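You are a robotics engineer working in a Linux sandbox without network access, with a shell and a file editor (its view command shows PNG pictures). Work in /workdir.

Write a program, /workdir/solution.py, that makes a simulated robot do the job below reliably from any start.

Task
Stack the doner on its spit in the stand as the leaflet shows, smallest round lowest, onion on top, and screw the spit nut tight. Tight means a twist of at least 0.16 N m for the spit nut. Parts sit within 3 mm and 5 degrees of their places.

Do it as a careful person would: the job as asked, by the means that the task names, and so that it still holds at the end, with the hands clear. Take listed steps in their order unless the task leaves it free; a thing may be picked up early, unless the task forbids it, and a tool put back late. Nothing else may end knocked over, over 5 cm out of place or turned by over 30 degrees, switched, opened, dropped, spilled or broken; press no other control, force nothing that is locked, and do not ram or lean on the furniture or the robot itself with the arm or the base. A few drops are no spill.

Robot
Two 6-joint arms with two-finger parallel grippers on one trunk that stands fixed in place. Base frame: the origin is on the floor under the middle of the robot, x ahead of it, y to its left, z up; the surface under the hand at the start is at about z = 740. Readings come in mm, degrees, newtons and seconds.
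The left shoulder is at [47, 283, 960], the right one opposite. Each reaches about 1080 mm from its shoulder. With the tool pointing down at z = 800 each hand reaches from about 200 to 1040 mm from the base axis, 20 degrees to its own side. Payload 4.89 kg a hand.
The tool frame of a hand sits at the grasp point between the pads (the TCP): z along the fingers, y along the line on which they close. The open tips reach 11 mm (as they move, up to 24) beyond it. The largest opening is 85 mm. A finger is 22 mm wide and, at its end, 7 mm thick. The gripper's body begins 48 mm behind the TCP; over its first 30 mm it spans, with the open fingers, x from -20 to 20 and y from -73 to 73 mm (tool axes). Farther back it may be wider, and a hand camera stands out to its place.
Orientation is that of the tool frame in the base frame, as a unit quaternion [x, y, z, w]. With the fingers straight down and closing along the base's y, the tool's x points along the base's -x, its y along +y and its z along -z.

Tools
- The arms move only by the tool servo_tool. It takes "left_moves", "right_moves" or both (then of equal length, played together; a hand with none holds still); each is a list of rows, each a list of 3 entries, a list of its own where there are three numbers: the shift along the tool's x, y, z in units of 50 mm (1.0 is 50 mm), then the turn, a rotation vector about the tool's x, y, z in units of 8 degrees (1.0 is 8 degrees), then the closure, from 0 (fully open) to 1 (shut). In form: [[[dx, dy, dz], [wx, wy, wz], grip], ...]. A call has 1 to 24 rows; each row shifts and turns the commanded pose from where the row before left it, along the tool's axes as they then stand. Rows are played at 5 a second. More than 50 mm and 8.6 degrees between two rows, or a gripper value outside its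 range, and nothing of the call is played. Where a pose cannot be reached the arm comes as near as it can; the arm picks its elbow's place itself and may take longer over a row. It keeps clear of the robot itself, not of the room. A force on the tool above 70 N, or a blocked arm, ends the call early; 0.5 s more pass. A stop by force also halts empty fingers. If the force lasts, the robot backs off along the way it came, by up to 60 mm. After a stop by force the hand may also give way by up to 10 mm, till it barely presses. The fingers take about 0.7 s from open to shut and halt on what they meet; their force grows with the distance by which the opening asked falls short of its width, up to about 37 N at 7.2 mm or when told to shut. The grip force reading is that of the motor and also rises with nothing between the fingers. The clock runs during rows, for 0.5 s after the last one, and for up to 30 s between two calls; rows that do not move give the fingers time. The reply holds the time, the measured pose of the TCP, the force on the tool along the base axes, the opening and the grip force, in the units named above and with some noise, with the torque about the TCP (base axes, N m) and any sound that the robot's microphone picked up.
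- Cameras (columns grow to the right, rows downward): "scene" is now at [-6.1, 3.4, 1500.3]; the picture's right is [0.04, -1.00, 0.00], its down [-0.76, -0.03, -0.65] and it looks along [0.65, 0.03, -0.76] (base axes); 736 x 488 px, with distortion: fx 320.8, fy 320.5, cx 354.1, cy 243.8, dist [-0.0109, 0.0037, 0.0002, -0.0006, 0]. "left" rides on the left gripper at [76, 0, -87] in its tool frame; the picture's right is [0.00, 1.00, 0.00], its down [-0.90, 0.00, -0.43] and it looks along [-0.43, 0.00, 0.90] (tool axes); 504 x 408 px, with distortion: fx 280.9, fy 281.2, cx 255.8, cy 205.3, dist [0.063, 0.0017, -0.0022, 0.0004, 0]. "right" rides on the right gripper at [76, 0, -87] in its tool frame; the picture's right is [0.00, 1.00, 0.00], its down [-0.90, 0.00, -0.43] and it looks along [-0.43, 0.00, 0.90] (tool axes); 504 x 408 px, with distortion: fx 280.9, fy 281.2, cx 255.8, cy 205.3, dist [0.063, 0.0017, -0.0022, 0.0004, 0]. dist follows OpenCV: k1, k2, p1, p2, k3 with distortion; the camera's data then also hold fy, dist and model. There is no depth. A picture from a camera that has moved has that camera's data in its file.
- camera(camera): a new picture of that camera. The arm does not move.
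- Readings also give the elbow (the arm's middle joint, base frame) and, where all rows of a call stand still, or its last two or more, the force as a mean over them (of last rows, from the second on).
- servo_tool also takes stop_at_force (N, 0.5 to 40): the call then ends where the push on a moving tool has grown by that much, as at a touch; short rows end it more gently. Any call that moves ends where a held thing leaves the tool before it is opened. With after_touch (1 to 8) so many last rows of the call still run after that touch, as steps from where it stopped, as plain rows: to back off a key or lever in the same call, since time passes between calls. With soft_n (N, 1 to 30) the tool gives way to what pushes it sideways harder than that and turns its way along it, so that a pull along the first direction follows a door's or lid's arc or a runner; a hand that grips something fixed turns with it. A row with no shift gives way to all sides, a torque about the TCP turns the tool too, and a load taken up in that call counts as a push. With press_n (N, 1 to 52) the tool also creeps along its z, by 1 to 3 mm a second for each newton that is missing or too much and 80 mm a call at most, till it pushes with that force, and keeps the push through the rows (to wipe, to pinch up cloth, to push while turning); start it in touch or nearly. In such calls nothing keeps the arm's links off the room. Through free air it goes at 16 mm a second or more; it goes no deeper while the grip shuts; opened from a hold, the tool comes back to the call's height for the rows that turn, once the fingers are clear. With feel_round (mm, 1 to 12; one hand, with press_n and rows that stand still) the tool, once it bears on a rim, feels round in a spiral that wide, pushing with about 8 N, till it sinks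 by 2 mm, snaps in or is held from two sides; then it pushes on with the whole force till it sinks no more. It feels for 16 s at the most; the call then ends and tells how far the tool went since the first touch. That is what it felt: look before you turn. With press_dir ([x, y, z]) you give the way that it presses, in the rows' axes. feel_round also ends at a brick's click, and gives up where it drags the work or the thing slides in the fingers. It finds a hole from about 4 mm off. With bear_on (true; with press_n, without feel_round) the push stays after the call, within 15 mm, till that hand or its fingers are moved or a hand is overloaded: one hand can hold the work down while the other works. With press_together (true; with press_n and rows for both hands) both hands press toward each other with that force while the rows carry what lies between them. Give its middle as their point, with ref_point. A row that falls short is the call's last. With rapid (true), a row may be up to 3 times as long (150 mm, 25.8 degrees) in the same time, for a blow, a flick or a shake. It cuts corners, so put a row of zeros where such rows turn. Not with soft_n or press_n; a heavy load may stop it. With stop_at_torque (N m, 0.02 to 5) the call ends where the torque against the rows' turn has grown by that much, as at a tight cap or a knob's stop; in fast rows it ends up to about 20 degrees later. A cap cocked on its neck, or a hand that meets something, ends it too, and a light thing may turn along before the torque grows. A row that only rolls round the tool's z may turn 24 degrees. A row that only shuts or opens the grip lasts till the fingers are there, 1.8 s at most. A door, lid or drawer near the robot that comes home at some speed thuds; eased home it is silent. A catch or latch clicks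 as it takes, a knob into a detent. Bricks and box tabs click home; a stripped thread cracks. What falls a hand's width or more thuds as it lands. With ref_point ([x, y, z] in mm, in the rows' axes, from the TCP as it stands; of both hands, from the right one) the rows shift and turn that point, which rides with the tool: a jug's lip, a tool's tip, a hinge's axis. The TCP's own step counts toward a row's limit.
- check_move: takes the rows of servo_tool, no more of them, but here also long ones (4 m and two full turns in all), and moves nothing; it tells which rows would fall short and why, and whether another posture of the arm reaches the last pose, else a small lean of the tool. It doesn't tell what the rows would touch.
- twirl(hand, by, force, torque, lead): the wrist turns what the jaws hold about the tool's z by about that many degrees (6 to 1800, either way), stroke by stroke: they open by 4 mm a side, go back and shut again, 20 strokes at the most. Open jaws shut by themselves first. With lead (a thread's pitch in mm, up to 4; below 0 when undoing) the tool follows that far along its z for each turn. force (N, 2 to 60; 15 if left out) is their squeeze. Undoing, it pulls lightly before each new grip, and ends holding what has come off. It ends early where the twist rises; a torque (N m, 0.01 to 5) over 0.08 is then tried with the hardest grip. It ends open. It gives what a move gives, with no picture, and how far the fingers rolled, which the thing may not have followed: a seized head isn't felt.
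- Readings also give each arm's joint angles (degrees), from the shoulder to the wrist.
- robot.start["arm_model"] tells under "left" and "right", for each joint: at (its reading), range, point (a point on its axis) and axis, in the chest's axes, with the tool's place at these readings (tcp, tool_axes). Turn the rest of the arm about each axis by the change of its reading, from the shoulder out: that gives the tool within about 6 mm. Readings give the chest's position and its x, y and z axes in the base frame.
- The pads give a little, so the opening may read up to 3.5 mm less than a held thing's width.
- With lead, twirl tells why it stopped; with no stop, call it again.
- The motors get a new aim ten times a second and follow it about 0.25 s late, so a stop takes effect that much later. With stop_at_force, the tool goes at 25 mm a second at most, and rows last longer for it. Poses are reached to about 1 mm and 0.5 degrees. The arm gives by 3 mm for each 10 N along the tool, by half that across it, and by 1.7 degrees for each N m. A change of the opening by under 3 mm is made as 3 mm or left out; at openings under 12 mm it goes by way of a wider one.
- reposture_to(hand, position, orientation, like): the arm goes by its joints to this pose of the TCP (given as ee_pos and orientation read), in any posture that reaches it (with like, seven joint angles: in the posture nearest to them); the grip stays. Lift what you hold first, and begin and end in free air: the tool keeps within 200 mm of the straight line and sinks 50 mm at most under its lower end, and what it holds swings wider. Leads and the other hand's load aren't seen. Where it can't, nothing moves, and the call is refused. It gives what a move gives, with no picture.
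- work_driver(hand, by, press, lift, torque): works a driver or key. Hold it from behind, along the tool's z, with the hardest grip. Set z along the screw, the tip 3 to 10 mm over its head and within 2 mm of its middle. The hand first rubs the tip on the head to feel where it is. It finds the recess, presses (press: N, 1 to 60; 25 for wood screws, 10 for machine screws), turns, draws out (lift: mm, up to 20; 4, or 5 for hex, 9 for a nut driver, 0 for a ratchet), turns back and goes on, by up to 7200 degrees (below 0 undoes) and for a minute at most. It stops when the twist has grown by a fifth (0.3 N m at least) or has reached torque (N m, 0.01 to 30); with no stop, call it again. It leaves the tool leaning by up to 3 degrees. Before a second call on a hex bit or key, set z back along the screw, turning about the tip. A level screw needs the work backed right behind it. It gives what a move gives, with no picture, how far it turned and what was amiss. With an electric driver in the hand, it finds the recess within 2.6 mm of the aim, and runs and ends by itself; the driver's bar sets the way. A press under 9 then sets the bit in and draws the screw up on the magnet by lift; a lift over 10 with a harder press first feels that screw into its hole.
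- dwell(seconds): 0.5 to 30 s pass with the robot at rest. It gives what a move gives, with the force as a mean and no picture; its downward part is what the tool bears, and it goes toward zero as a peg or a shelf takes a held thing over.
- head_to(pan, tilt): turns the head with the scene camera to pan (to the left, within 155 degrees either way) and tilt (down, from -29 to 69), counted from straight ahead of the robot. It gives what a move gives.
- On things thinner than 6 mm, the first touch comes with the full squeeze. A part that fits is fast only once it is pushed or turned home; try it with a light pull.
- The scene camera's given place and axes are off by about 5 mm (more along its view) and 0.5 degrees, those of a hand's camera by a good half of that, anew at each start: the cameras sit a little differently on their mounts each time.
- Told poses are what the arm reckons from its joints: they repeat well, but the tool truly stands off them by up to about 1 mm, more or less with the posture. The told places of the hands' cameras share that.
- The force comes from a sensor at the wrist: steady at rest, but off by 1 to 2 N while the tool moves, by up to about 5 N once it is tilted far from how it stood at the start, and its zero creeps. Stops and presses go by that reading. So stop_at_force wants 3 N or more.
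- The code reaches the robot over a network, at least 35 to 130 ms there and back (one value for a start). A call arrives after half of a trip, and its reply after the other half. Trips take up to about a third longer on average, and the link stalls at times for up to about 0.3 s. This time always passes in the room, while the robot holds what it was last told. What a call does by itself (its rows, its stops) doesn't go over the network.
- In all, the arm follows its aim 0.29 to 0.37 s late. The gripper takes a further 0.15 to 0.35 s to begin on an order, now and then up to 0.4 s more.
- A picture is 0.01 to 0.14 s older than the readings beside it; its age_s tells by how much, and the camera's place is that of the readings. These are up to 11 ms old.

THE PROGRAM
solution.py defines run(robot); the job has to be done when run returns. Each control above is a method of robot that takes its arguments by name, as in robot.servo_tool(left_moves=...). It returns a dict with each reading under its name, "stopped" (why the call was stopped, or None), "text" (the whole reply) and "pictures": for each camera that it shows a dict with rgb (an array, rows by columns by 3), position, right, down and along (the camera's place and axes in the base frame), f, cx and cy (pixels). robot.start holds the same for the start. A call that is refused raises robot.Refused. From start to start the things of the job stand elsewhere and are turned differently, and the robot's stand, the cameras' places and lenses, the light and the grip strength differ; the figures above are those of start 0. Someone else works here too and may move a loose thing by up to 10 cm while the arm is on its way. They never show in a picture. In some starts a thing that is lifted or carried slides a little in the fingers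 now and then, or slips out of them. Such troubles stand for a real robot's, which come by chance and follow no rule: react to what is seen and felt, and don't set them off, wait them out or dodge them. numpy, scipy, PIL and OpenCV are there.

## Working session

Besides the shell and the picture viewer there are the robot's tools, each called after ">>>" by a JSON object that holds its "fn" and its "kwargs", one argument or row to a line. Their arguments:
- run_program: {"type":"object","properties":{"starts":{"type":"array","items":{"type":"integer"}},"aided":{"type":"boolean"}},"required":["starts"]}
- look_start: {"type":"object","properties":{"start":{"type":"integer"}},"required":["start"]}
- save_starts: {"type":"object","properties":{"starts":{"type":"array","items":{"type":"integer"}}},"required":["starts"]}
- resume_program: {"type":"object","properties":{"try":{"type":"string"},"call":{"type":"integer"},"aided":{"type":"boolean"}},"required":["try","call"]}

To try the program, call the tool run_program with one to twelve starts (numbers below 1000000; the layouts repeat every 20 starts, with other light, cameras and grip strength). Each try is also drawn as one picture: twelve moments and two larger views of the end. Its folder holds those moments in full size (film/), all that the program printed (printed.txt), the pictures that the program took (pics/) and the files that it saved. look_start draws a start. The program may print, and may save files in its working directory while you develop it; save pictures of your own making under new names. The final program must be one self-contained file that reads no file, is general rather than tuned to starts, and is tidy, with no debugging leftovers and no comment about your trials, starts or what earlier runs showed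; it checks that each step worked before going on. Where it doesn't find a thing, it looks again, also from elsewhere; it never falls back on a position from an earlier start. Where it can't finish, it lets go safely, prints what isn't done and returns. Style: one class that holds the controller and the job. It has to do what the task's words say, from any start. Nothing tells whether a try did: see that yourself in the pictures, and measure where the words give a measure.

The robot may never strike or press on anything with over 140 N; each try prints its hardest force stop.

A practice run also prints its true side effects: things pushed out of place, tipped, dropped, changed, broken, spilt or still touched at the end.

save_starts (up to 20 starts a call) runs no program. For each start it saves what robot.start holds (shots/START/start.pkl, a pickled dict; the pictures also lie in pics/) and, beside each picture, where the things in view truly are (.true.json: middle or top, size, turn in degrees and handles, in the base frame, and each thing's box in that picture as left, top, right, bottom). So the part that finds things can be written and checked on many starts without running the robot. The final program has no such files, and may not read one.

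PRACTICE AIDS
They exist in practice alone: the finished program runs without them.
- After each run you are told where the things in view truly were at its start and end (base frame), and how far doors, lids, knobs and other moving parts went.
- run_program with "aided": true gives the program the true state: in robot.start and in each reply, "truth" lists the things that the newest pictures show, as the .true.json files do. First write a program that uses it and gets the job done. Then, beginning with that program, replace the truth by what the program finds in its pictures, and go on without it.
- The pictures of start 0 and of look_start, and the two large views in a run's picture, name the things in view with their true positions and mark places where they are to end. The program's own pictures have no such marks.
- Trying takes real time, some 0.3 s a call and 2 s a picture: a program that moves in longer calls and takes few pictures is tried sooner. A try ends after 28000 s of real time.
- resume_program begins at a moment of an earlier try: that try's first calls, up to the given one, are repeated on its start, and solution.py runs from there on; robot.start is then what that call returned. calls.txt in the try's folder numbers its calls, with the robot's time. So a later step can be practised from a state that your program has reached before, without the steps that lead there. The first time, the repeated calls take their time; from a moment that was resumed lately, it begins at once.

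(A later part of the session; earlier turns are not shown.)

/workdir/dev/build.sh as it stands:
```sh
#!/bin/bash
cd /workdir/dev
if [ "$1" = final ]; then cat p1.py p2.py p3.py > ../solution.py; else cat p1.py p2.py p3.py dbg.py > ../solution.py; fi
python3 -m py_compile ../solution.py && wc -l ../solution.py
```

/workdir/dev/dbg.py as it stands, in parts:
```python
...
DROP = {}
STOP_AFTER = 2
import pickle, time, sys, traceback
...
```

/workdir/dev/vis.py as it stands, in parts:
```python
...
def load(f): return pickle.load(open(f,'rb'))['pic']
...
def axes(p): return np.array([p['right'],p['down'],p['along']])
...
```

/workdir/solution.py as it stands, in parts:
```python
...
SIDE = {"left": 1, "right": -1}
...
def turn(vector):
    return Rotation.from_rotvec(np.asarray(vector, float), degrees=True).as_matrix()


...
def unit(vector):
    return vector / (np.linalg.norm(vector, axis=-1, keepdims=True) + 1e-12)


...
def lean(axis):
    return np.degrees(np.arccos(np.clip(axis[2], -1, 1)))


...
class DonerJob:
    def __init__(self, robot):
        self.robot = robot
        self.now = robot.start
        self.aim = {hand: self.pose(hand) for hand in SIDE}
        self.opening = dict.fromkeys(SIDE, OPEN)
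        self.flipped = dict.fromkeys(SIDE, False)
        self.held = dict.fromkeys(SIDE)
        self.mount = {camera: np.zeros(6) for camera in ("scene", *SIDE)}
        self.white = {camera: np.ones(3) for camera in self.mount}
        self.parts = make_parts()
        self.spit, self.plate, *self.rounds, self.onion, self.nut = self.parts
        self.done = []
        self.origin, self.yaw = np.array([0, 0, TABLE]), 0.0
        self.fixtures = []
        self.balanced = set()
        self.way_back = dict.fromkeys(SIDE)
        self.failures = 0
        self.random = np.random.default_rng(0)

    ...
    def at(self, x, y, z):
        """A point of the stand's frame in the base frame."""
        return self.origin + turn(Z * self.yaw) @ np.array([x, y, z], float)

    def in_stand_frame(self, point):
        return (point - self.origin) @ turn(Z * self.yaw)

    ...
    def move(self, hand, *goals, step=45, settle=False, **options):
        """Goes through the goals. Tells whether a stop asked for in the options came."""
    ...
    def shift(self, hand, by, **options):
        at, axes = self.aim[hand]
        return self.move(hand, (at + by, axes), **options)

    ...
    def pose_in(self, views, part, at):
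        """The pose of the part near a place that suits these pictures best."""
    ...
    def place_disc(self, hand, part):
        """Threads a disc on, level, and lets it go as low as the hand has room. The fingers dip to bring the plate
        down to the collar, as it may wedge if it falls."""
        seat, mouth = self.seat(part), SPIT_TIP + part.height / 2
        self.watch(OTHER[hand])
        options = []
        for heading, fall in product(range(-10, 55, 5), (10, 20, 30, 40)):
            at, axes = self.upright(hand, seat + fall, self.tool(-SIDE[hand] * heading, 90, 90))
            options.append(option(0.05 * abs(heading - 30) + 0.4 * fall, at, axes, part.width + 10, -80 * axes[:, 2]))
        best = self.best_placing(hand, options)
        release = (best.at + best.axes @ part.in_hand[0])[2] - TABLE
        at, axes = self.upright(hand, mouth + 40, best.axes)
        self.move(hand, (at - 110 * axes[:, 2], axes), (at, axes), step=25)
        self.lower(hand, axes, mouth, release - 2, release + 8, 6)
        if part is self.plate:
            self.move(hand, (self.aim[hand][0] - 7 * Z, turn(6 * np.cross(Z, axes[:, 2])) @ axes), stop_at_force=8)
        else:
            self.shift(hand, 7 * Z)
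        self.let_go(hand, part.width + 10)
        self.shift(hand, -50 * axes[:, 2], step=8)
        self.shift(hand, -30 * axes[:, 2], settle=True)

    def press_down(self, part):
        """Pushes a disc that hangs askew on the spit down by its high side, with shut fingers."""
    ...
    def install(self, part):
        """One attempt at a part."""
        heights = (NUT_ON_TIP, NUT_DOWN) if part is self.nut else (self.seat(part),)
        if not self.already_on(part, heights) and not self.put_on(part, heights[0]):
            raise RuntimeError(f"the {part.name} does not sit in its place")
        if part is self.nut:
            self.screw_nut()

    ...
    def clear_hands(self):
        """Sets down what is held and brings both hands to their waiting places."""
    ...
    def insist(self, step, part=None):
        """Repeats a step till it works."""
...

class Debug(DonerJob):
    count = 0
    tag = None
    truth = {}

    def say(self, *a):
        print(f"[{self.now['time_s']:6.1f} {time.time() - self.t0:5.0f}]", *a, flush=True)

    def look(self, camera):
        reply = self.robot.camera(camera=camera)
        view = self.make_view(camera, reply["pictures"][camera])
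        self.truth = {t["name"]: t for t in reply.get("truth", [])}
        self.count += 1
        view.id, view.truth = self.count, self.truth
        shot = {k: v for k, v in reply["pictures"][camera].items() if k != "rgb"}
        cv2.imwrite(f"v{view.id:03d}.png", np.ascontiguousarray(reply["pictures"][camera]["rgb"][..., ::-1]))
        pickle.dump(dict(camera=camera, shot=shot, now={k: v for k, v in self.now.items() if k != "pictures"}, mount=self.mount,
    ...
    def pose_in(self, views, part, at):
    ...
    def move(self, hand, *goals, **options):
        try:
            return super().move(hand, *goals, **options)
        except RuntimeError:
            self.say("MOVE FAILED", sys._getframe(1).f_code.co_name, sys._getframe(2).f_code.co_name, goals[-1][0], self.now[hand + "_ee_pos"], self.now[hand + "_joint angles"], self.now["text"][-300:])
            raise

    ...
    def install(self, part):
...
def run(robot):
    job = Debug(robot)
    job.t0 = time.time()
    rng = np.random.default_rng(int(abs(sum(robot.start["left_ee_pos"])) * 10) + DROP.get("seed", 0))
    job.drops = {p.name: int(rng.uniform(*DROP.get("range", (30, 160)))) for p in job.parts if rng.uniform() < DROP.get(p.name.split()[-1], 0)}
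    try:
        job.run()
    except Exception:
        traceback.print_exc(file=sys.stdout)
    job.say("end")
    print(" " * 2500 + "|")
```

```bash
cd /workdir; for f in runs/027_*/printed.txt; do grep -a -B2 "sits_on_stack plate" $f | cut -c1-170; done; cd dev; python3 - <<'E'
import pickle,glob,base64
d=pickle.load(open(sorted(glob.glob('/workdir/runs/027_start116/v*.pkl'))[-1],'rb'))
blob=base64.b64encode(pickle.dumps({k:d[k] for k in ('mount','white','origin','yaw','parts','slots','done','fixtures')})).decode()
s=open('/workdir/solution.py').read()
s=s.replace("class Debug(DonerJob):\n","""class Debug(DonerJob):
    def prepare(j):
        import base64
        d=pickle.loads(base64.b64decode('%s'))
        j.mount,j.white,j.origin,j.yaw=d['mount'],d['white'],d['origin'],d['yaw']; j.balanced=set(j.mount)
        for p,(a,x,g,m),sl in zip(j.parts,d['parts'],d['slots']): p.at,p.axes,p.in_hand,p.match,p.slot=a,x,g,m,sl
        j.fixtures=d['fixtures']; j.flipped={h:j.now[h+'_joint angles'][5]<0 for h in SIDE}; j.opening['left']=14
        j.clear_hands()
"""%blob)
open('/workdir/solution.py','w').write(s)
E
```

```text
[ 185.3   197]    left shift [718.5, 111.1, 824.0] F [3.0, 2.5, -4.3] T [-0.15, -0.06, -0.39] w 3.8 35.1 
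[ 186.2   198]    left place_disc [718.6, 111.3, 816.5] F [3.1, 2.4, -3.7] T [-0.13, 0.05, -0.38] w 3.8 34.8 
[ 190.8   205]  fit sits_on_stack plate [33, 34] 0.87 [753.98  87.27 806.25] by [-1.33  1.08  0.25] axis [-0.  0.  1.] err [0.98 0.27 0.25] tilt 0
[ 182.9   197]    left shift [731.9, -179.2, 824.4] F [-0.1, -3.3, -1.8] T [0.14, 0.19, 0.45] w 3.9 19.8 
[ 184.0   199]    left place_disc [731.7, -179.3, 816.9] F [0.2, -4.1, -1.6] T [0.22, 0.19, 0.51] w 3.9 19.9 
[ 189.0   206]  fit sits_on_stack plate [33, 34] 0.82 [ 762.89 -208.75  805.6 ] by [-1.29  1.55 -0.4 ] axis [0. 0. 1.] err [-0.11  1.25 -0.4 ] tilt 0
[ 180.8   187]    left shift [610.3, -33.4, 824.2] F [4.3, 2.5, -2.5] T [-0.1, -0.26, 0.11] w 3.9 31.3 
[ 181.8   188]    left place_disc [610.5, -32.9, 817.0] F [2.6, 2.7, -2.4] T [-0.04, -0.17, 0.05] w 3.9 30.9 
[ 186.2   196]  fit sits_on_stack plate [33, 34] 0.83 [642.39 -60.23 806.15] by [-1.19  0.95  0.15] axis [0. 0. 1.] err [1.39 0.77 0.15] tilt 0
[ 191.8   203]    left shift [783.2, -17.3, 824.0] F [-3.0, 0.6, -1.2] T [0.2, 0.2, 0.17] w 4.0 19.1 
[ 193.0   206]    left place_disc [783.2, -17.4, 817.2] F [-3.2, 3.9, -1.2] T [0.09, 0.01, 0.12] w 4.0 19.0 
[ 198.0   212]  fit sits_on_stack plate [33, 34] 0.81 [818.37 -41.36 806.46] by [-1.83  1.07  0.46] axis [-0. -0.  1.] err [0.37 0.64 0.46] tilt 0
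```

>>> {"fn": "resume_program", "kwargs": {
  "try": "026_start116",
  "call": 99,
  "aided": true
}}

```text
start 116: the program ran to its end; ended at 217 s after 15 calls; force stops 0; side effects: none; picture: runs/028_start116/film.png
truly, at the start (base frame, mm): doner spit middle [463.0, -63.0, 768.0], turned 88.0 degrees; spit plate middle [620.0, 124.0, 795.0], turned -2.0 degrees; small lamb round middle [626.0, 247.0, 789.0], turned -2.0 degrees; small chicken round middle [599.0, -384.0, 795.0], turned -2.0 degrees; medium lamb round middle [604.0, -260.0, 801.0], turned -2.0 degrees; medium chicken round middle [628.0, 309.0, 807.0], turned -2.0 degrees; large lamb round middle [623.0, 186.0, 813.0], turned -2.0 degrees; large chicken round middle [602.0, -322.0, 819.0], turned -2.0 degrees; cored onion half middle [431.0, -298.0, 753.0], turned 36.0 degrees; spit nut middle [613.0, -172.0, 754.0], turned 138.0 degrees; leaflet middle [952.0, -144.0, 873.0], turned -85.0 degrees
truly, at the end (base frame, mm): doner spit middle [642.0, -61.0, 865.0], turned -2.0 degrees; spit plate middle [642.0, -61.0, 806.0], turned -95.0 degrees; small lamb round middle [626.0, 247.0, 789.0], turned -2.0 degrees; small chicken round middle [599.0, -384.0, 795.0], turned -2.0 degrees; medium lamb round middle [604.0, -260.0, 801.0], turned -2.0 degrees; medium chicken round middle [628.0, 309.0, 807.0], turned -2.0 degrees; large lamb round middle [623.0, 186.0, 813.0], turned -2.0 degrees; large chicken round middle [602.0, -322.0, 819.0], turned -2.0 degrees; cored onion half middle [431.0, -298.0, 753.0], turned 36.0 degrees; spit nut middle [613.0, -172.0, 754.0], turned 138.0 degrees
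                                                                                                                                                                                                                                                                                                                                                                                                                                                                                                                                                                                                                                                                                                                                                                                                                                                                                                                                                                                                                                                                                                                                                                                                                                                                                                                                                                                                                                                                                                                                                                                                                                                                                                                                                                                                                                                                                                                                                                                                                                                                                                                                                                                                                                                                                                                                                                                                                                                                                                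                                                                                                  |
```

```bash
cd /workdir; cut -c1-210 runs/028*/printed.txt | head -40
```

```text
[ 188.1     2]    left shift [512.1, 54.0, 831.6] F [2.2, -1.1, -2.1] T [-0.17, -0.31, 0.01] w 14.0 0.0 
[ 195.0     7] ===== spit [644.32 -60.96 863.76] 0.93
[ 201.2    13]  fit sits_on_stack spit [1, 2] 0.75 [642.36 -61.41 864.61] by [-1.22 -0.23 -0.39] axis [-0.01  0.    1.  ] err [ 0.36 -0.41 -0.39] tilt 0
[ 201.2    13] ===== plate [ 643.61  -57.68 1005.35] 0.0
[ 205.7    18]  fit sits_on_stack plate [3, 4] 0.82 [643.35 -59.81 806.78] by [-0.24  1.37  0.78] axis [0.01 0.02 1.  ] err [1.35 1.19 0.78] tilt 0
[ 205.7    18] ===== small lamb round [626.1  248.49 789.  ] 1.0
stopping: stop
[ 208.6    20]    left shift [554.4, 108.5, 934.8] F [2.5, -1.8, -1.5] T [-0.1, -0.04, -0.11] w 14.0 0.1 
[ 214.1    24]    right shift [541.3, -223.1, 935.3] F [-1.8, 1.0, 3.4] T [-0.41, 0.0, -0.31] w 85.3 0.0 
not done: small lamb round, small chicken round, medium lamb round, medium chicken round, large lamb round, large chicken round, onion, nut
[ 217.0    26] end
                                                                                                                                                                                                                  
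```

```bash
cd /workdir/dev; ./build.sh; python3 - <<'E'
s=open('/workdir/solution.py').read()
old="""            self.move(hand, (self.aim[hand][0] - 7 * Z, turn(6 * np.cross(Z, axes[:, 2])) @ axes), stop_at_force=8)
"""
assert old in s
s=s.replace(old,"""            self.shift(hand, (7 + 5 * (int(abs(self.origin[1])) % 5)) * Z)
""").replace('print(" " * 2500 + "|")','print("." * 2500)')
open('/workdir/solution.py','w').write(s)
E
```

```text
1625 ../solution.py
```

>>> {"fn": "run_program", "kwargs": {
  "starts": [116,114,109,117],
  "aided": true
}}

```text
start 116: the program ran to its end; ended at 195 s after 104 calls; force stops 0; side effects: none; picture: runs/029_start116/film.png
truly, at the start (base frame, mm): doner spit middle [463.0, -63.0, 768.0], turned 88.0 degrees; spit plate middle [620.0, 124.0, 795.0], turned -2.0 degrees; small lamb round middle [626.0, 247.0, 789.0], turned -2.0 degrees; small chicken round middle [599.0, -384.0, 795.0], turned -2.0 degrees; medium lamb round middle [604.0, -260.0, 801.0], turned -2.0 degrees; medium chicken round middle [628.0, 309.0, 807.0], turned -2.0 degrees; large lamb round middle [623.0, 186.0, 813.0], turned -2.0 degrees; large chicken round middle [602.0, -322.0, 819.0], turned -2.0 degrees; cored onion half middle [431.0, -298.0, 753.0], turned 36.0 degrees; spit nut middle [613.0, -172.0, 754.0], turned 138.0 degrees; leaflet middle [952.0, -144.0, 873.0], turned -85.0 degrees
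truly, at the end (base frame, mm): doner spit middle [643.0, -61.0, 865.0], turned -2.0 degrees; spit plate middle [643.0, -61.0, 806.0], turned -68.0 degrees; small lamb round middle [626.0, 247.0, 789.0], turned -2.0 degrees; small chicken round middle [599.0, -384.0, 795.0], turned -2.0 degrees; medium lamb round middle [604.0, -260.0, 801.0], turned -2.0 degrees; medium chicken round middle [628.0, 309.0, 807.0], turned -2.0 degrees; large lamb round middle [623.0, 186.0, 813.0], turned -2.0 degrees; large chicken round middle [602.0, -322.0, 819.0], turned -2.0 degrees; cored onion half middle [431.0, -298.0, 753.0], turned 36.0 degrees; spit nut middle [613.0, -172.0, 754.0], turned 138.0 degrees
.......................................................................................................................................................................................................................................................................................................................................................................................................................................................................................................................................................................................................................................................................................................................................................................................................................................................................................................................................................................................................................................................................................................................................................................................................................................................................................................................................................................................................................................................................................................................................................................................................................................................................................................................................................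............................................................................................................................................................................................................................................................................................................................................................................................................................................................................................................................................................................................................................................................................................................................................................................................................................................

start 114: the program ran to its end; ended at 197 s after 104 calls; force stops 0; side effects: none; picture: runs/029_start114/film.png
truly, at the start (base frame, mm): doner spit middle [584.0, -205.0, 768.0], turned 85.0 degrees; spit plate middle [749.0, -24.0, 795.0], turned -5.0 degrees; small lamb round middle [758.0, 99.0, 789.0], turned -5.0 degrees; small chicken round middle [708.0, -531.0, 795.0], turned -5.0 degrees; medium lamb round middle [718.0, -407.0, 801.0], turned -5.0 degrees; medium chicken round middle [763.0, 161.0, 807.0], turned -5.0 degrees; large lamb round middle [753.0, 37.0, 813.0], turned -5.0 degrees; large chicken round middle [713.0, -469.0, 819.0], turned -5.0 degrees; cored onion half middle [731.0, -337.0, 753.0], turned 103.0 degrees; spit nut middle [870.0, -282.0, 754.0], turned 167.0 degrees
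truly, at the end (base frame, mm): doner spit middle [763.0, -210.0, 865.0], turned -5.0 degrees; spit plate middle [763.0, -210.0, 806.0], turned -100.0 degrees; small lamb round middle [758.0, 99.0, 789.0], turned -5.0 degrees; small chicken round middle [708.0, -531.0, 795.0], turned -5.0 degrees; medium lamb round middle [718.0, -407.0, 801.0], turned -5.0 degrees; medium chicken round middle [763.0, 161.0, 807.0], turned -5.0 degrees; large lamb round middle [753.0, 37.0, 813.0], turned -5.0 degrees; large chicken round middle [713.0, -469.0, 819.0], turned -5.0 degrees; cored onion half middle [731.0, -337.0, 753.0], turned 103.0 degrees; spit nut middle [870.0, -282.0, 754.0], turned 167.0 degrees
.....................................................................................................................................................................................................................................................................................................................................................................................................................................................................................................................................................................................................................................................................................................................................................................................................................................................................................................................................................................................................................................................................................................................................................................................................................................................................................................................................................................................................................................................................................................................................................................................................................................................................................................................................................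..............................................................................................................................................................................................................................................................................................................................................................................................................................................................................................................................................................................................................................................................................................................................................................................................................................................

start 109: the program ran to its end; ended at 199 s after 104 calls; force stops 0; side effects: none; picture: runs/029_start109/film.png
truly, at the start (base frame, mm): doner spit middle [575.0, 63.0, 768.0], turned 95.0 degrees; spit plate middle [709.0, 267.0, 795.0], turned 5.0 degrees; small lamb round middle [699.0, 391.0, 789.0], turned 5.0 degrees; small chicken round middle [750.0, -239.0, 795.0], turned 5.0 degrees; medium lamb round middle [740.0, -115.0, 801.0], turned 5.0 degrees; medium chicken round middle [694.0, 453.0, 807.0], turned 5.0 degrees; large lamb round middle [704.0, 329.0, 813.0], turned 5.0 degrees; large chicken round middle [745.0, -177.0, 819.0], turned 5.0 degrees; cored onion half middle [678.0, -38.0, 753.0], turned 21.0 degrees; spit nut middle [647.0, -280.0, 754.0], turned 159.0 degrees
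truly, at the end (base frame, mm): doner spit middle [753.0, 87.0, 865.0], turned 5.0 degrees; spit plate middle [754.0, 87.0, 806.0], turned -86.0 degrees; small lamb round middle [699.0, 391.0, 789.0], turned 5.0 degrees; small chicken round middle [750.0, -239.0, 795.0], turned 5.0 degrees; medium lamb round middle [740.0, -115.0, 801.0], turned 5.0 degrees; medium chicken round middle [694.0, 453.0, 807.0], turned 5.0 degrees; large lamb round middle [704.0, 329.0, 813.0], turned 5.0 degrees; large chicken round middle [745.0, -177.0, 819.0], turned 5.0 degrees; cored onion half middle [678.0, -38.0, 753.0], turned 21.0 degrees; spit nut middle [647.0, -280.0, 754.0], turned 159.0 degrees
.................................................................................................................................................................................................................................................................................................................................................................................................................................................................................................................................................................................................................................................................................................................................................................................................................................................................................................................................................................................................................................................................................................................................................................................................................................................................................................................................................................................................................................................................................................................................................................................................................................................................................................................................................................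..................................................................................................................................................................................................................................................................................................................................................................................................................................................................................................................................................................................................................................................................................................................................................................................................................................

start 117: the program ran to its end; ended at 210 s after 104 calls; force stops 0; side effects: none; picture: runs/029_start117/film.png
truly, at the start (base frame, mm): doner spit middle [641.0, -67.0, 768.0], turned 95.0 degrees; spit plate middle [773.0, 138.0, 795.0], turned 5.0 degrees; small lamb round middle [762.0, 262.0, 789.0], turned 5.0 degrees; small chicken round middle [818.0, -368.0, 795.0], turned 5.0 degrees; medium lamb round middle [807.0, -244.0, 801.0], turned 5.0 degrees; medium chicken round middle [757.0, 324.0, 807.0], turned 5.0 degrees; large lamb round middle [768.0, 200.0, 813.0], turned 5.0 degrees; large chicken round middle [813.0, -306.0, 819.0], turned 5.0 degrees; cored onion half middle [731.0, -157.0, 753.0], turned -135.0 degrees; spit nut middle [623.0, -369.0, 754.0], turned 155.0 degrees
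truly, at the end (base frame, mm): doner spit middle [820.0, -41.0, 865.0], turned 5.0 degrees; spit plate middle [819.0, -42.0, 806.0], turned -89.0 degrees; small lamb round middle [762.0, 262.0, 789.0], turned 5.0 degrees; small chicken round middle [818.0, -368.0, 795.0], turned 5.0 degrees; medium lamb round middle [807.0, -244.0, 801.0], turned 5.0 degrees; medium chicken round middle [757.0, 324.0, 807.0], turned 5.0 degrees; large lamb round middle [768.0, 200.0, 813.0], turned 5.0 degrees; large chicken round middle [813.0, -306.0, 819.0], turned 5.0 degrees; cored onion half middle [731.0, -157.0, 753.0], turned -135.0 degrees; spit nut middle [623.0, -369.0, 754.0], turned 155.0 degrees
............................................................................................................................................................................................................................................................................................................................................................................................................................................................................................................................................................................................................................................................................................................................................................................................................................................................................................................................................................................................................................................................................................................................................................................................................................................................................................................................................................................................................................................................................................................................................................................................................................................................................................................................................................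.......................................................................................................................................................................................................................................................................................................................................................................................................................................................................................................................................................................................................................................................................................................................................................................................................................................
```

```bash
cd /workdir; for f in runs/029*/printed.txt; do echo $f; grep -a -A16 -m1 "sits_on_stack plate" $f | sed '/small lamb/,$d' | cut -c1-200; done
```

```text
runs/029_start109/printed.txt
[ 191.3   243]  fit sits_on_stack plate [33, 34] 0.73 [754.26  86.96 806.97] by [-1.01  0.78  0.97] axis [-0.    0.01  1.  ] err [ 0.26 -0.04  0.97] tilt 0
runs/029_start114/printed.txt
[ 189.2   242]  fit sits_on_stack plate [33, 34] 0.86 [ 763.08 -209.09  805.56] by [-0.94  1.11 -0.44] axis [-0.    0.01  1.  ] err [ 0.08  0.91 -0.44] tilt 0
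runs/029_start116/printed.txt
[ 187.2   243]  fit sits_on_stack plate [33, 34] 0.82 [644.   -60.79 806.11] by [0.46 0.37 0.11] axis [-0.  0.  1.] err [1.   0.21 0.11] tilt 0
runs/029_start117/printed.txt
[ 202.2   261]  fit sits_on_stack plate [33, 34] 0.80 [819.13 -41.02 806.75] by [-1.01  1.44  0.75] axis [-0.    0.01  1.  ] err [0.13 0.98 0.75] tilt 0
```

```bash
cd /workdir/dev; cat > t26.py <<'E'
from off import *
j,v=load('027_start116',34); j.done=j.parts[:1]; j.plate.match=0
views=[]
for n in (136,139,141,143,145):
    f=f'/workdir/runs/026_start116/pics/{n}_right'; p=json.load(open(f+'.json')); p['rgb']=cv2.imread(f+'.png')[...,::-1]
    pickle.dump(dict(pic=p),open('/tmp/p.pkl','wb')); views.append(old(j,'/tmp/p.pkl','right'))
for k in range(3):
    g=j.pose_in(views,j.plate,j.at(0,0,66)); a=g.axes[:,2]*np.sign(g.axes[2,2]); print(g.match,j.in_stand_frame(g.at),lean(a),unit(a*(-1,-1,0)))
E
python3 t26.py; ./build.sh; python3 - <<'E'
import pickle,glob,base64
d=pickle.load(open(sorted(glob.glob('/workdir/runs/027_start116/v*.pkl'))[-1],'rb'))
blob=base64.b64encode(pickle.dumps({k:d[k] for k in ('mount','white','origin','yaw','parts','slots','done','fixtures')})).decode()
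s=open('/workdir/solution.py').read()
s=s.replace("class Debug(DonerJob):\n","""class Debug(DonerJob):
    def prepare(j):
        import base64
        d=pickle.loads(base64.b64decode('%s'))
        j.mount,j.white,j.origin,j.yaw=d['mount'],d['white'],d['origin'],d['yaw']; j.balanced=set(j.mount)
        for p,(a,x,g,m),sl in zip(j.parts,d['parts'],d['slots']): p.at,p.axes,p.in_hand,p.match,p.slot=a,x,g,m,sl
        j.fixtures=d['fixtures']; j.flipped={h:j.now[h+'_joint angles'][5]<0 for h in SIDE}; j.opening['left']=14
        j.clear_hands(); j.done=[j.spit]; p=j.plate
        j.insist(lambda: j.install(p), p)
        for ang in (135, -90, 0, 200):
            j.say('COCK',ang)
            p.axes=turn(Z*ang)@turn(-Y*20); j.seat=lambda part: 66-20
            j.press_down(p); del j.seat
            j.clear_hands(); p.match=0
            j.insist(lambda: j.install(p), p)
        raise LookupError('stop')
"""%blob)
open('/workdir/solution.py','w').write(s)
E
```

```text
0.7218454487055153 [-1.22  0.35 73.73] 15.56943356177973 [-0.73  0.68  0.  ]
0.723769129196087 [-1.18  0.35 73.71] 15.553598852484605 [-0.73  0.68  0.  ]
0.7166960865211864 [-0.29  0.63 73.84] 16.94555272630071 [-0.79  0.62  0.  ]
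1625 ../solution.py
```

>>> {"fn": "resume_program", "kwargs": {
  "try": "026_start116",
  "call": 110,
  "aided": true
}}

```text
start 116: the program ran to its end; ended at 393 s after 64 calls; force stops 0; side effects: none; picture: runs/030_start116/film.png
truly, at the start (base frame, mm): doner spit middle [463.0, -63.0, 768.0], turned 88.0 degrees; spit plate middle [620.0, 124.0, 795.0], turned -2.0 degrees; small lamb round middle [626.0, 247.0, 789.0], turned -2.0 degrees; small chicken round middle [599.0, -384.0, 795.0], turned -2.0 degrees; medium lamb round middle [604.0, -260.0, 801.0], turned -2.0 degrees; medium chicken round middle [628.0, 309.0, 807.0], turned -2.0 degrees; large lamb round middle [623.0, 186.0, 813.0], turned -2.0 degrees; large chicken round middle [602.0, -322.0, 819.0], turned -2.0 degrees; cored onion half middle [431.0, -298.0, 753.0], turned 36.0 degrees; spit nut middle [613.0, -172.0, 754.0], turned 138.0 degrees; leaflet middle [952.0, -144.0, 873.0], turned -85.0 degrees
truly, at the end (base frame, mm): doner spit middle [643.0, -61.0, 865.0], turned -2.0 degrees; spit plate middle [644.0, -61.0, 806.0], turned -93.0 degrees; small lamb round middle [626.0, 247.0, 789.0], turned -2.0 degrees; small chicken round middle [599.0, -384.0, 795.0], turned -2.0 degrees; medium lamb round middle [604.0, -260.0, 801.0], turned -2.0 degrees; medium chicken round middle [628.0, 309.0, 807.0], turned -2.0 degrees; large lamb round middle [623.0, 186.0, 813.0], turned -2.0 degrees; large chicken round middle [602.0, -322.0, 819.0], turned -2.0 degrees; cored onion half middle [431.0, -298.0, 753.0], turned 36.0 degrees; spit nut middle [613.0, -172.0, 754.0], turned 138.0 degrees
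                                                                                                                                                                                                                                                                                                                                                                                                                                                                                                                                                                                                                                                                                                                                                                                                                                                                                                                                                                                                                                                                                                                                                                                                                                                                                                                                                                                                                                                                                                                                                                                                                                                                                                                                                                                                                                                                                                                                                                                                                                                                                                                                                                                                                                                                                                                                                                                                                                                                                                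                                                                                                  |
```

```bash
cd /workdir; cut -c1-190 runs/030*/printed.txt | head -60
```

```text
[ 207.2     0] ===== plate [ 643.61  -57.68 1005.35] 0.0
[ 214.4     7]  fit sits_on_stack plate [1, 2] 0.80 [643.34 -59.62 806.84] by [-0.24  1.56  0.84] axis [0.01 0.02 1.  ] err [1.34 1.38 0.84] tilt 0
[ 214.4     7] COCK 135
[ 229.0    21]    left descend [609.8, -27.7, 1038.3] F [0.8, -0.4, -1.1] T [-0.02, 0.02, 0.0] w 0.0 27.4 
[ 236.4    30]    left descend [609.3, -27.0, 875.8] F [0.2, -1.1, 0.3] T [0.17, 0.03, 0.08] w 0.0 27.4 
[ 239.5    35]    left press_down [609.4, -27.3, 827.9] F [-0.1, -0.7, 0.8] T [0.08, 0.05, 0.03] w 0.0 27.3 stopped in row 2 (left hand): the force on the tool changed by as much as was aske
[ 242.4    40]    left press_down [609.5, -27.1, 1038.9] F [1.3, -0.4, -0.7] T [0.01, 0.1, -0.05] w 0.0 27.8 
[ 245.1    42]    left park [489.9, 325.8, 1058.7] F [0.2, 0.4, -0.6] T [-0.06, 0.03, 0.01] w 0.0 27.6 
[ 245.1    42] ===== plate [643.34 -59.62 806.84] 0
[ 252.6    52]    left travel [577.5, 67.2, 919.7] F [2.2, -1.4, -1.2] T [-0.08, -0.01, -0.09] w 0.0 27.4 
[ 255.8    57]  fit sits_on_stack plate [4, 5] 0.83 [644.72 -60.89 806.9 ] by [1.14 0.3  0.9 ] axis [0.02 0.02 1.  ] err [0.72 2.11 0.9 ] tilt 0
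[ 255.8    57] COCK -90
[ 259.0    61]    left park [489.0, 325.1, 1060.8] F [0.0, 0.5, -1.3] T [0.03, -0.23, -0.01] w 0.0 27.3 
[ 270.1    72]    right descend [643.2, -109.2, 1040.5] F [-1.6, -0.9, 1.0] T [0.04, -0.26, -0.1] w 0.0 27.3 
[ 277.5    79]    right descend [643.5, -108.9, 877.5] F [-1.0, -0.1, 1.1] T [-0.05, -0.21, -0.06] w 0.0 26.9 
[ 280.6    83]    right press_down [644.5, -109.1, 827.1] F [-1.7, -0.5, 3.0] T [0.06, -0.19, -0.04] w 0.0 27.3 stopped in row 2 (right hand): the force on the tool changed by as much as was
[ 283.6    88]    right press_down [645.0, -109.5, 1039.9] F [-0.7, 0.5, -0.1] T [-0.02, -0.16, -0.04] w 0.0 27.4 
[ 286.2    91]    right park [457.4, -433.9, 1059.2] F [0.6, -0.2, -0.9] T [0.04, 0.09, 0.02] w 0.0 27.7 
[ 286.2    91] ===== plate [644.72 -60.89 806.9 ] 0
[ 289.5    94]    left travel [577.2, 66.8, 918.6] F [2.3, -0.8, -1.0] T [-0.09, 0.0, -0.13] w 0.0 27.5 
[ 296.6   103]    right travel [566.1, -183.1, 919.1] F [-1.3, 0.3, 3.4] T [-0.38, 0.02, -0.19] w 0.0 27.1 
[ 296.6   104]  fit sits_on_stack plate [7, 8] 0.80 [644.01 -60.16 806.59] by [0.43 1.03 0.59] axis [0.01 0.01 1.  ] err [1.01 0.84 0.59] tilt 0
[ 296.6   104] COCK 0
[ 299.7   108]    left park [489.3, 324.7, 1061.2] F [0.1, -0.1, -0.4] T [0.07, -0.11, 0.03] w 0.0 27.7 
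[ 302.6   111]    right park [458.5, -433.8, 1060.4] F [0.3, 1.0, 1.2] T [-0.1, 0.11, -0.18] w 0.0 27.3 
[ 311.1   122]    right descend [682.7, -61.5, 1040.5] F [0.6, 0.2, -1.2] T [-0.02, 0.12, 0.05] w 0.0 26.7 
[ 319.2   133]    right descend [683.1, -60.5, 879.4] F [0.5, -0.4, -0.6] T [0.07, 0.08, 0.01] w 0.0 27.7 
[ 322.5   137]    right press_down [683.7, -60.7, 827.6] F [1.6, 0.9, 0.6] T [-0.07, 0.14, 0.07] w 0.0 27.6 stopped in row 2 (right hand): the force on the tool changed by as much as was ask
[ 325.4   142]    right press_down [682.5, -61.2, 1039.5] F [1.0, 0.0, -1.2] T [0.03, 0.17, 0.02] w 0.0 28.1 
[ 328.4   145]    right park [457.8, -434.3, 1057.0] F [0.7, 0.3, 0.0] T [0.0, 0.08, 0.01] w 0.0 27.6 
[ 328.4   145] ===== plate [644.01 -60.16 806.59] 0
[ 331.7   148]    left travel [577.0, 66.9, 919.3] F [2.0, -0.9, -1.1] T [-0.1, -0.01, -0.1] w 0.0 27.9 
[ 338.8   155]    right travel [567.6, -182.9, 919.7] F [-1.2, 0.9, 4.0] T [-0.47, 0.06, -0.23] w 0.0 27.8 
[ 338.8   157]  fit sits_on_stack plate [10, 11] 0.82 [642.88 -60.71 806.75] by [-0.7   0.47  0.75] axis [0.01 0.   1.  ] err [0.88 0.29 0.75] tilt 0
[ 338.8   157] COCK 200
[ 342.0   160]    left park [488.9, 325.0, 1061.1] F [0.4, -0.4, -1.1] T [0.09, -0.17, 0.07] w 0.0 27.3 
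[ 344.9   163]    right park [458.9, -434.2, 1059.7] F [-0.1, 1.0, 2.0] T [-0.1, 0.17, -0.19] w 0.0 27.8 
[ 353.6   174]    right descend [597.1, -65.0, 1040.2] F [-0.3, 0.3, 0.9] T [-0.06, -0.02, -0.06] w 0.0 27.8 
[ 361.1   181]    right descend [597.1, -65.1, 877.0] F [0.2, 0.5, 2.0] T [-0.08, 0.14, -0.04] w 0.0 27.6 
[ 364.2   185]    right press_down [597.3, -65.1, 829.1] F [0.0, 0.8, 3.1] T [-0.11, -0.03, -0.08] w 0.0 27.3 stopped in row 2 (right hand): the force on the tool changed by as much as was a
[ 367.1   189]    right press_down [596.8, -64.3, 1039.8] F [-0.1, 0.5, 0.4] T [-0.08, -0.01, -0.07] w 0.0 27.4 
[ 371.4   193]    right park [459.6, -433.9, 1061.4] F [0.0, 0.4, -0.8] T [-0.02, 0.0, 0.0] w 0.0 27.9 
[ 371.4   193] ===== plate [642.88 -60.71 806.75] 0
[ 374.6   198]    left travel [576.2, 67.2, 918.8] F [2.6, -0.8, -0.7] T [-0.06, 0.04, -0.17] w 0.0 27.3 
[ 381.8   206]    right travel [567.1, -183.2, 919.1] F [-2.5, 1.0, 4.0] T [-0.49, 0.02, -0.39] w 0.0 27.2 
[ 381.8   207]  fit sits_on_stack plate [13, 14] 0.79 [644.75 -60.75 806.75] by [1.17 0.44 0.75] axis [ 0.01 -0.    1.  ] err [0.75 0.25 0.75] tilt 0
stopping: stop
[ 384.7   210]    left shift [554.3, 108.5, 934.7] F [3.0, -1.3, -1.8] T [-0.17, -0.03, -0.22] w 0.0 27.6 
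[ 387.6   214]    left park [488.5, 325.2, 1060.3] F [-0.1, 0.3, -1.0] T [0.04, -0.21, 0.0] w 0.0 27.4 
[ 390.2   217]    right shift [542.7, -224.0, 935.1] F [-1.6, 1.1, 3.1] T [-0.4, 0.0, -0.3] w 0.0 27.4 
[ 393.1   221]    right park [458.6, -434.4, 1059.4] F [0.0, 1.2, 1.5] T [-0.11, 0.09, -0.18] w 0.0 27.0 
not done: plate, small lamb round, small chicken round, medium lamb round, medium chicken round, large lamb round, large chicken round, onion, nut
[ 393.1   221] end
                                                                                                                                                                                              
```

```bash
cd /workdir/dev; sed -i 's/^STOP_AFTER = 2/STOP_AFTER = None/' dbg.py; ./build.sh final; grep -c -i -E "debug|pickle|truth" ../solution.py
```

```text
1494 ../solution.py
0
```

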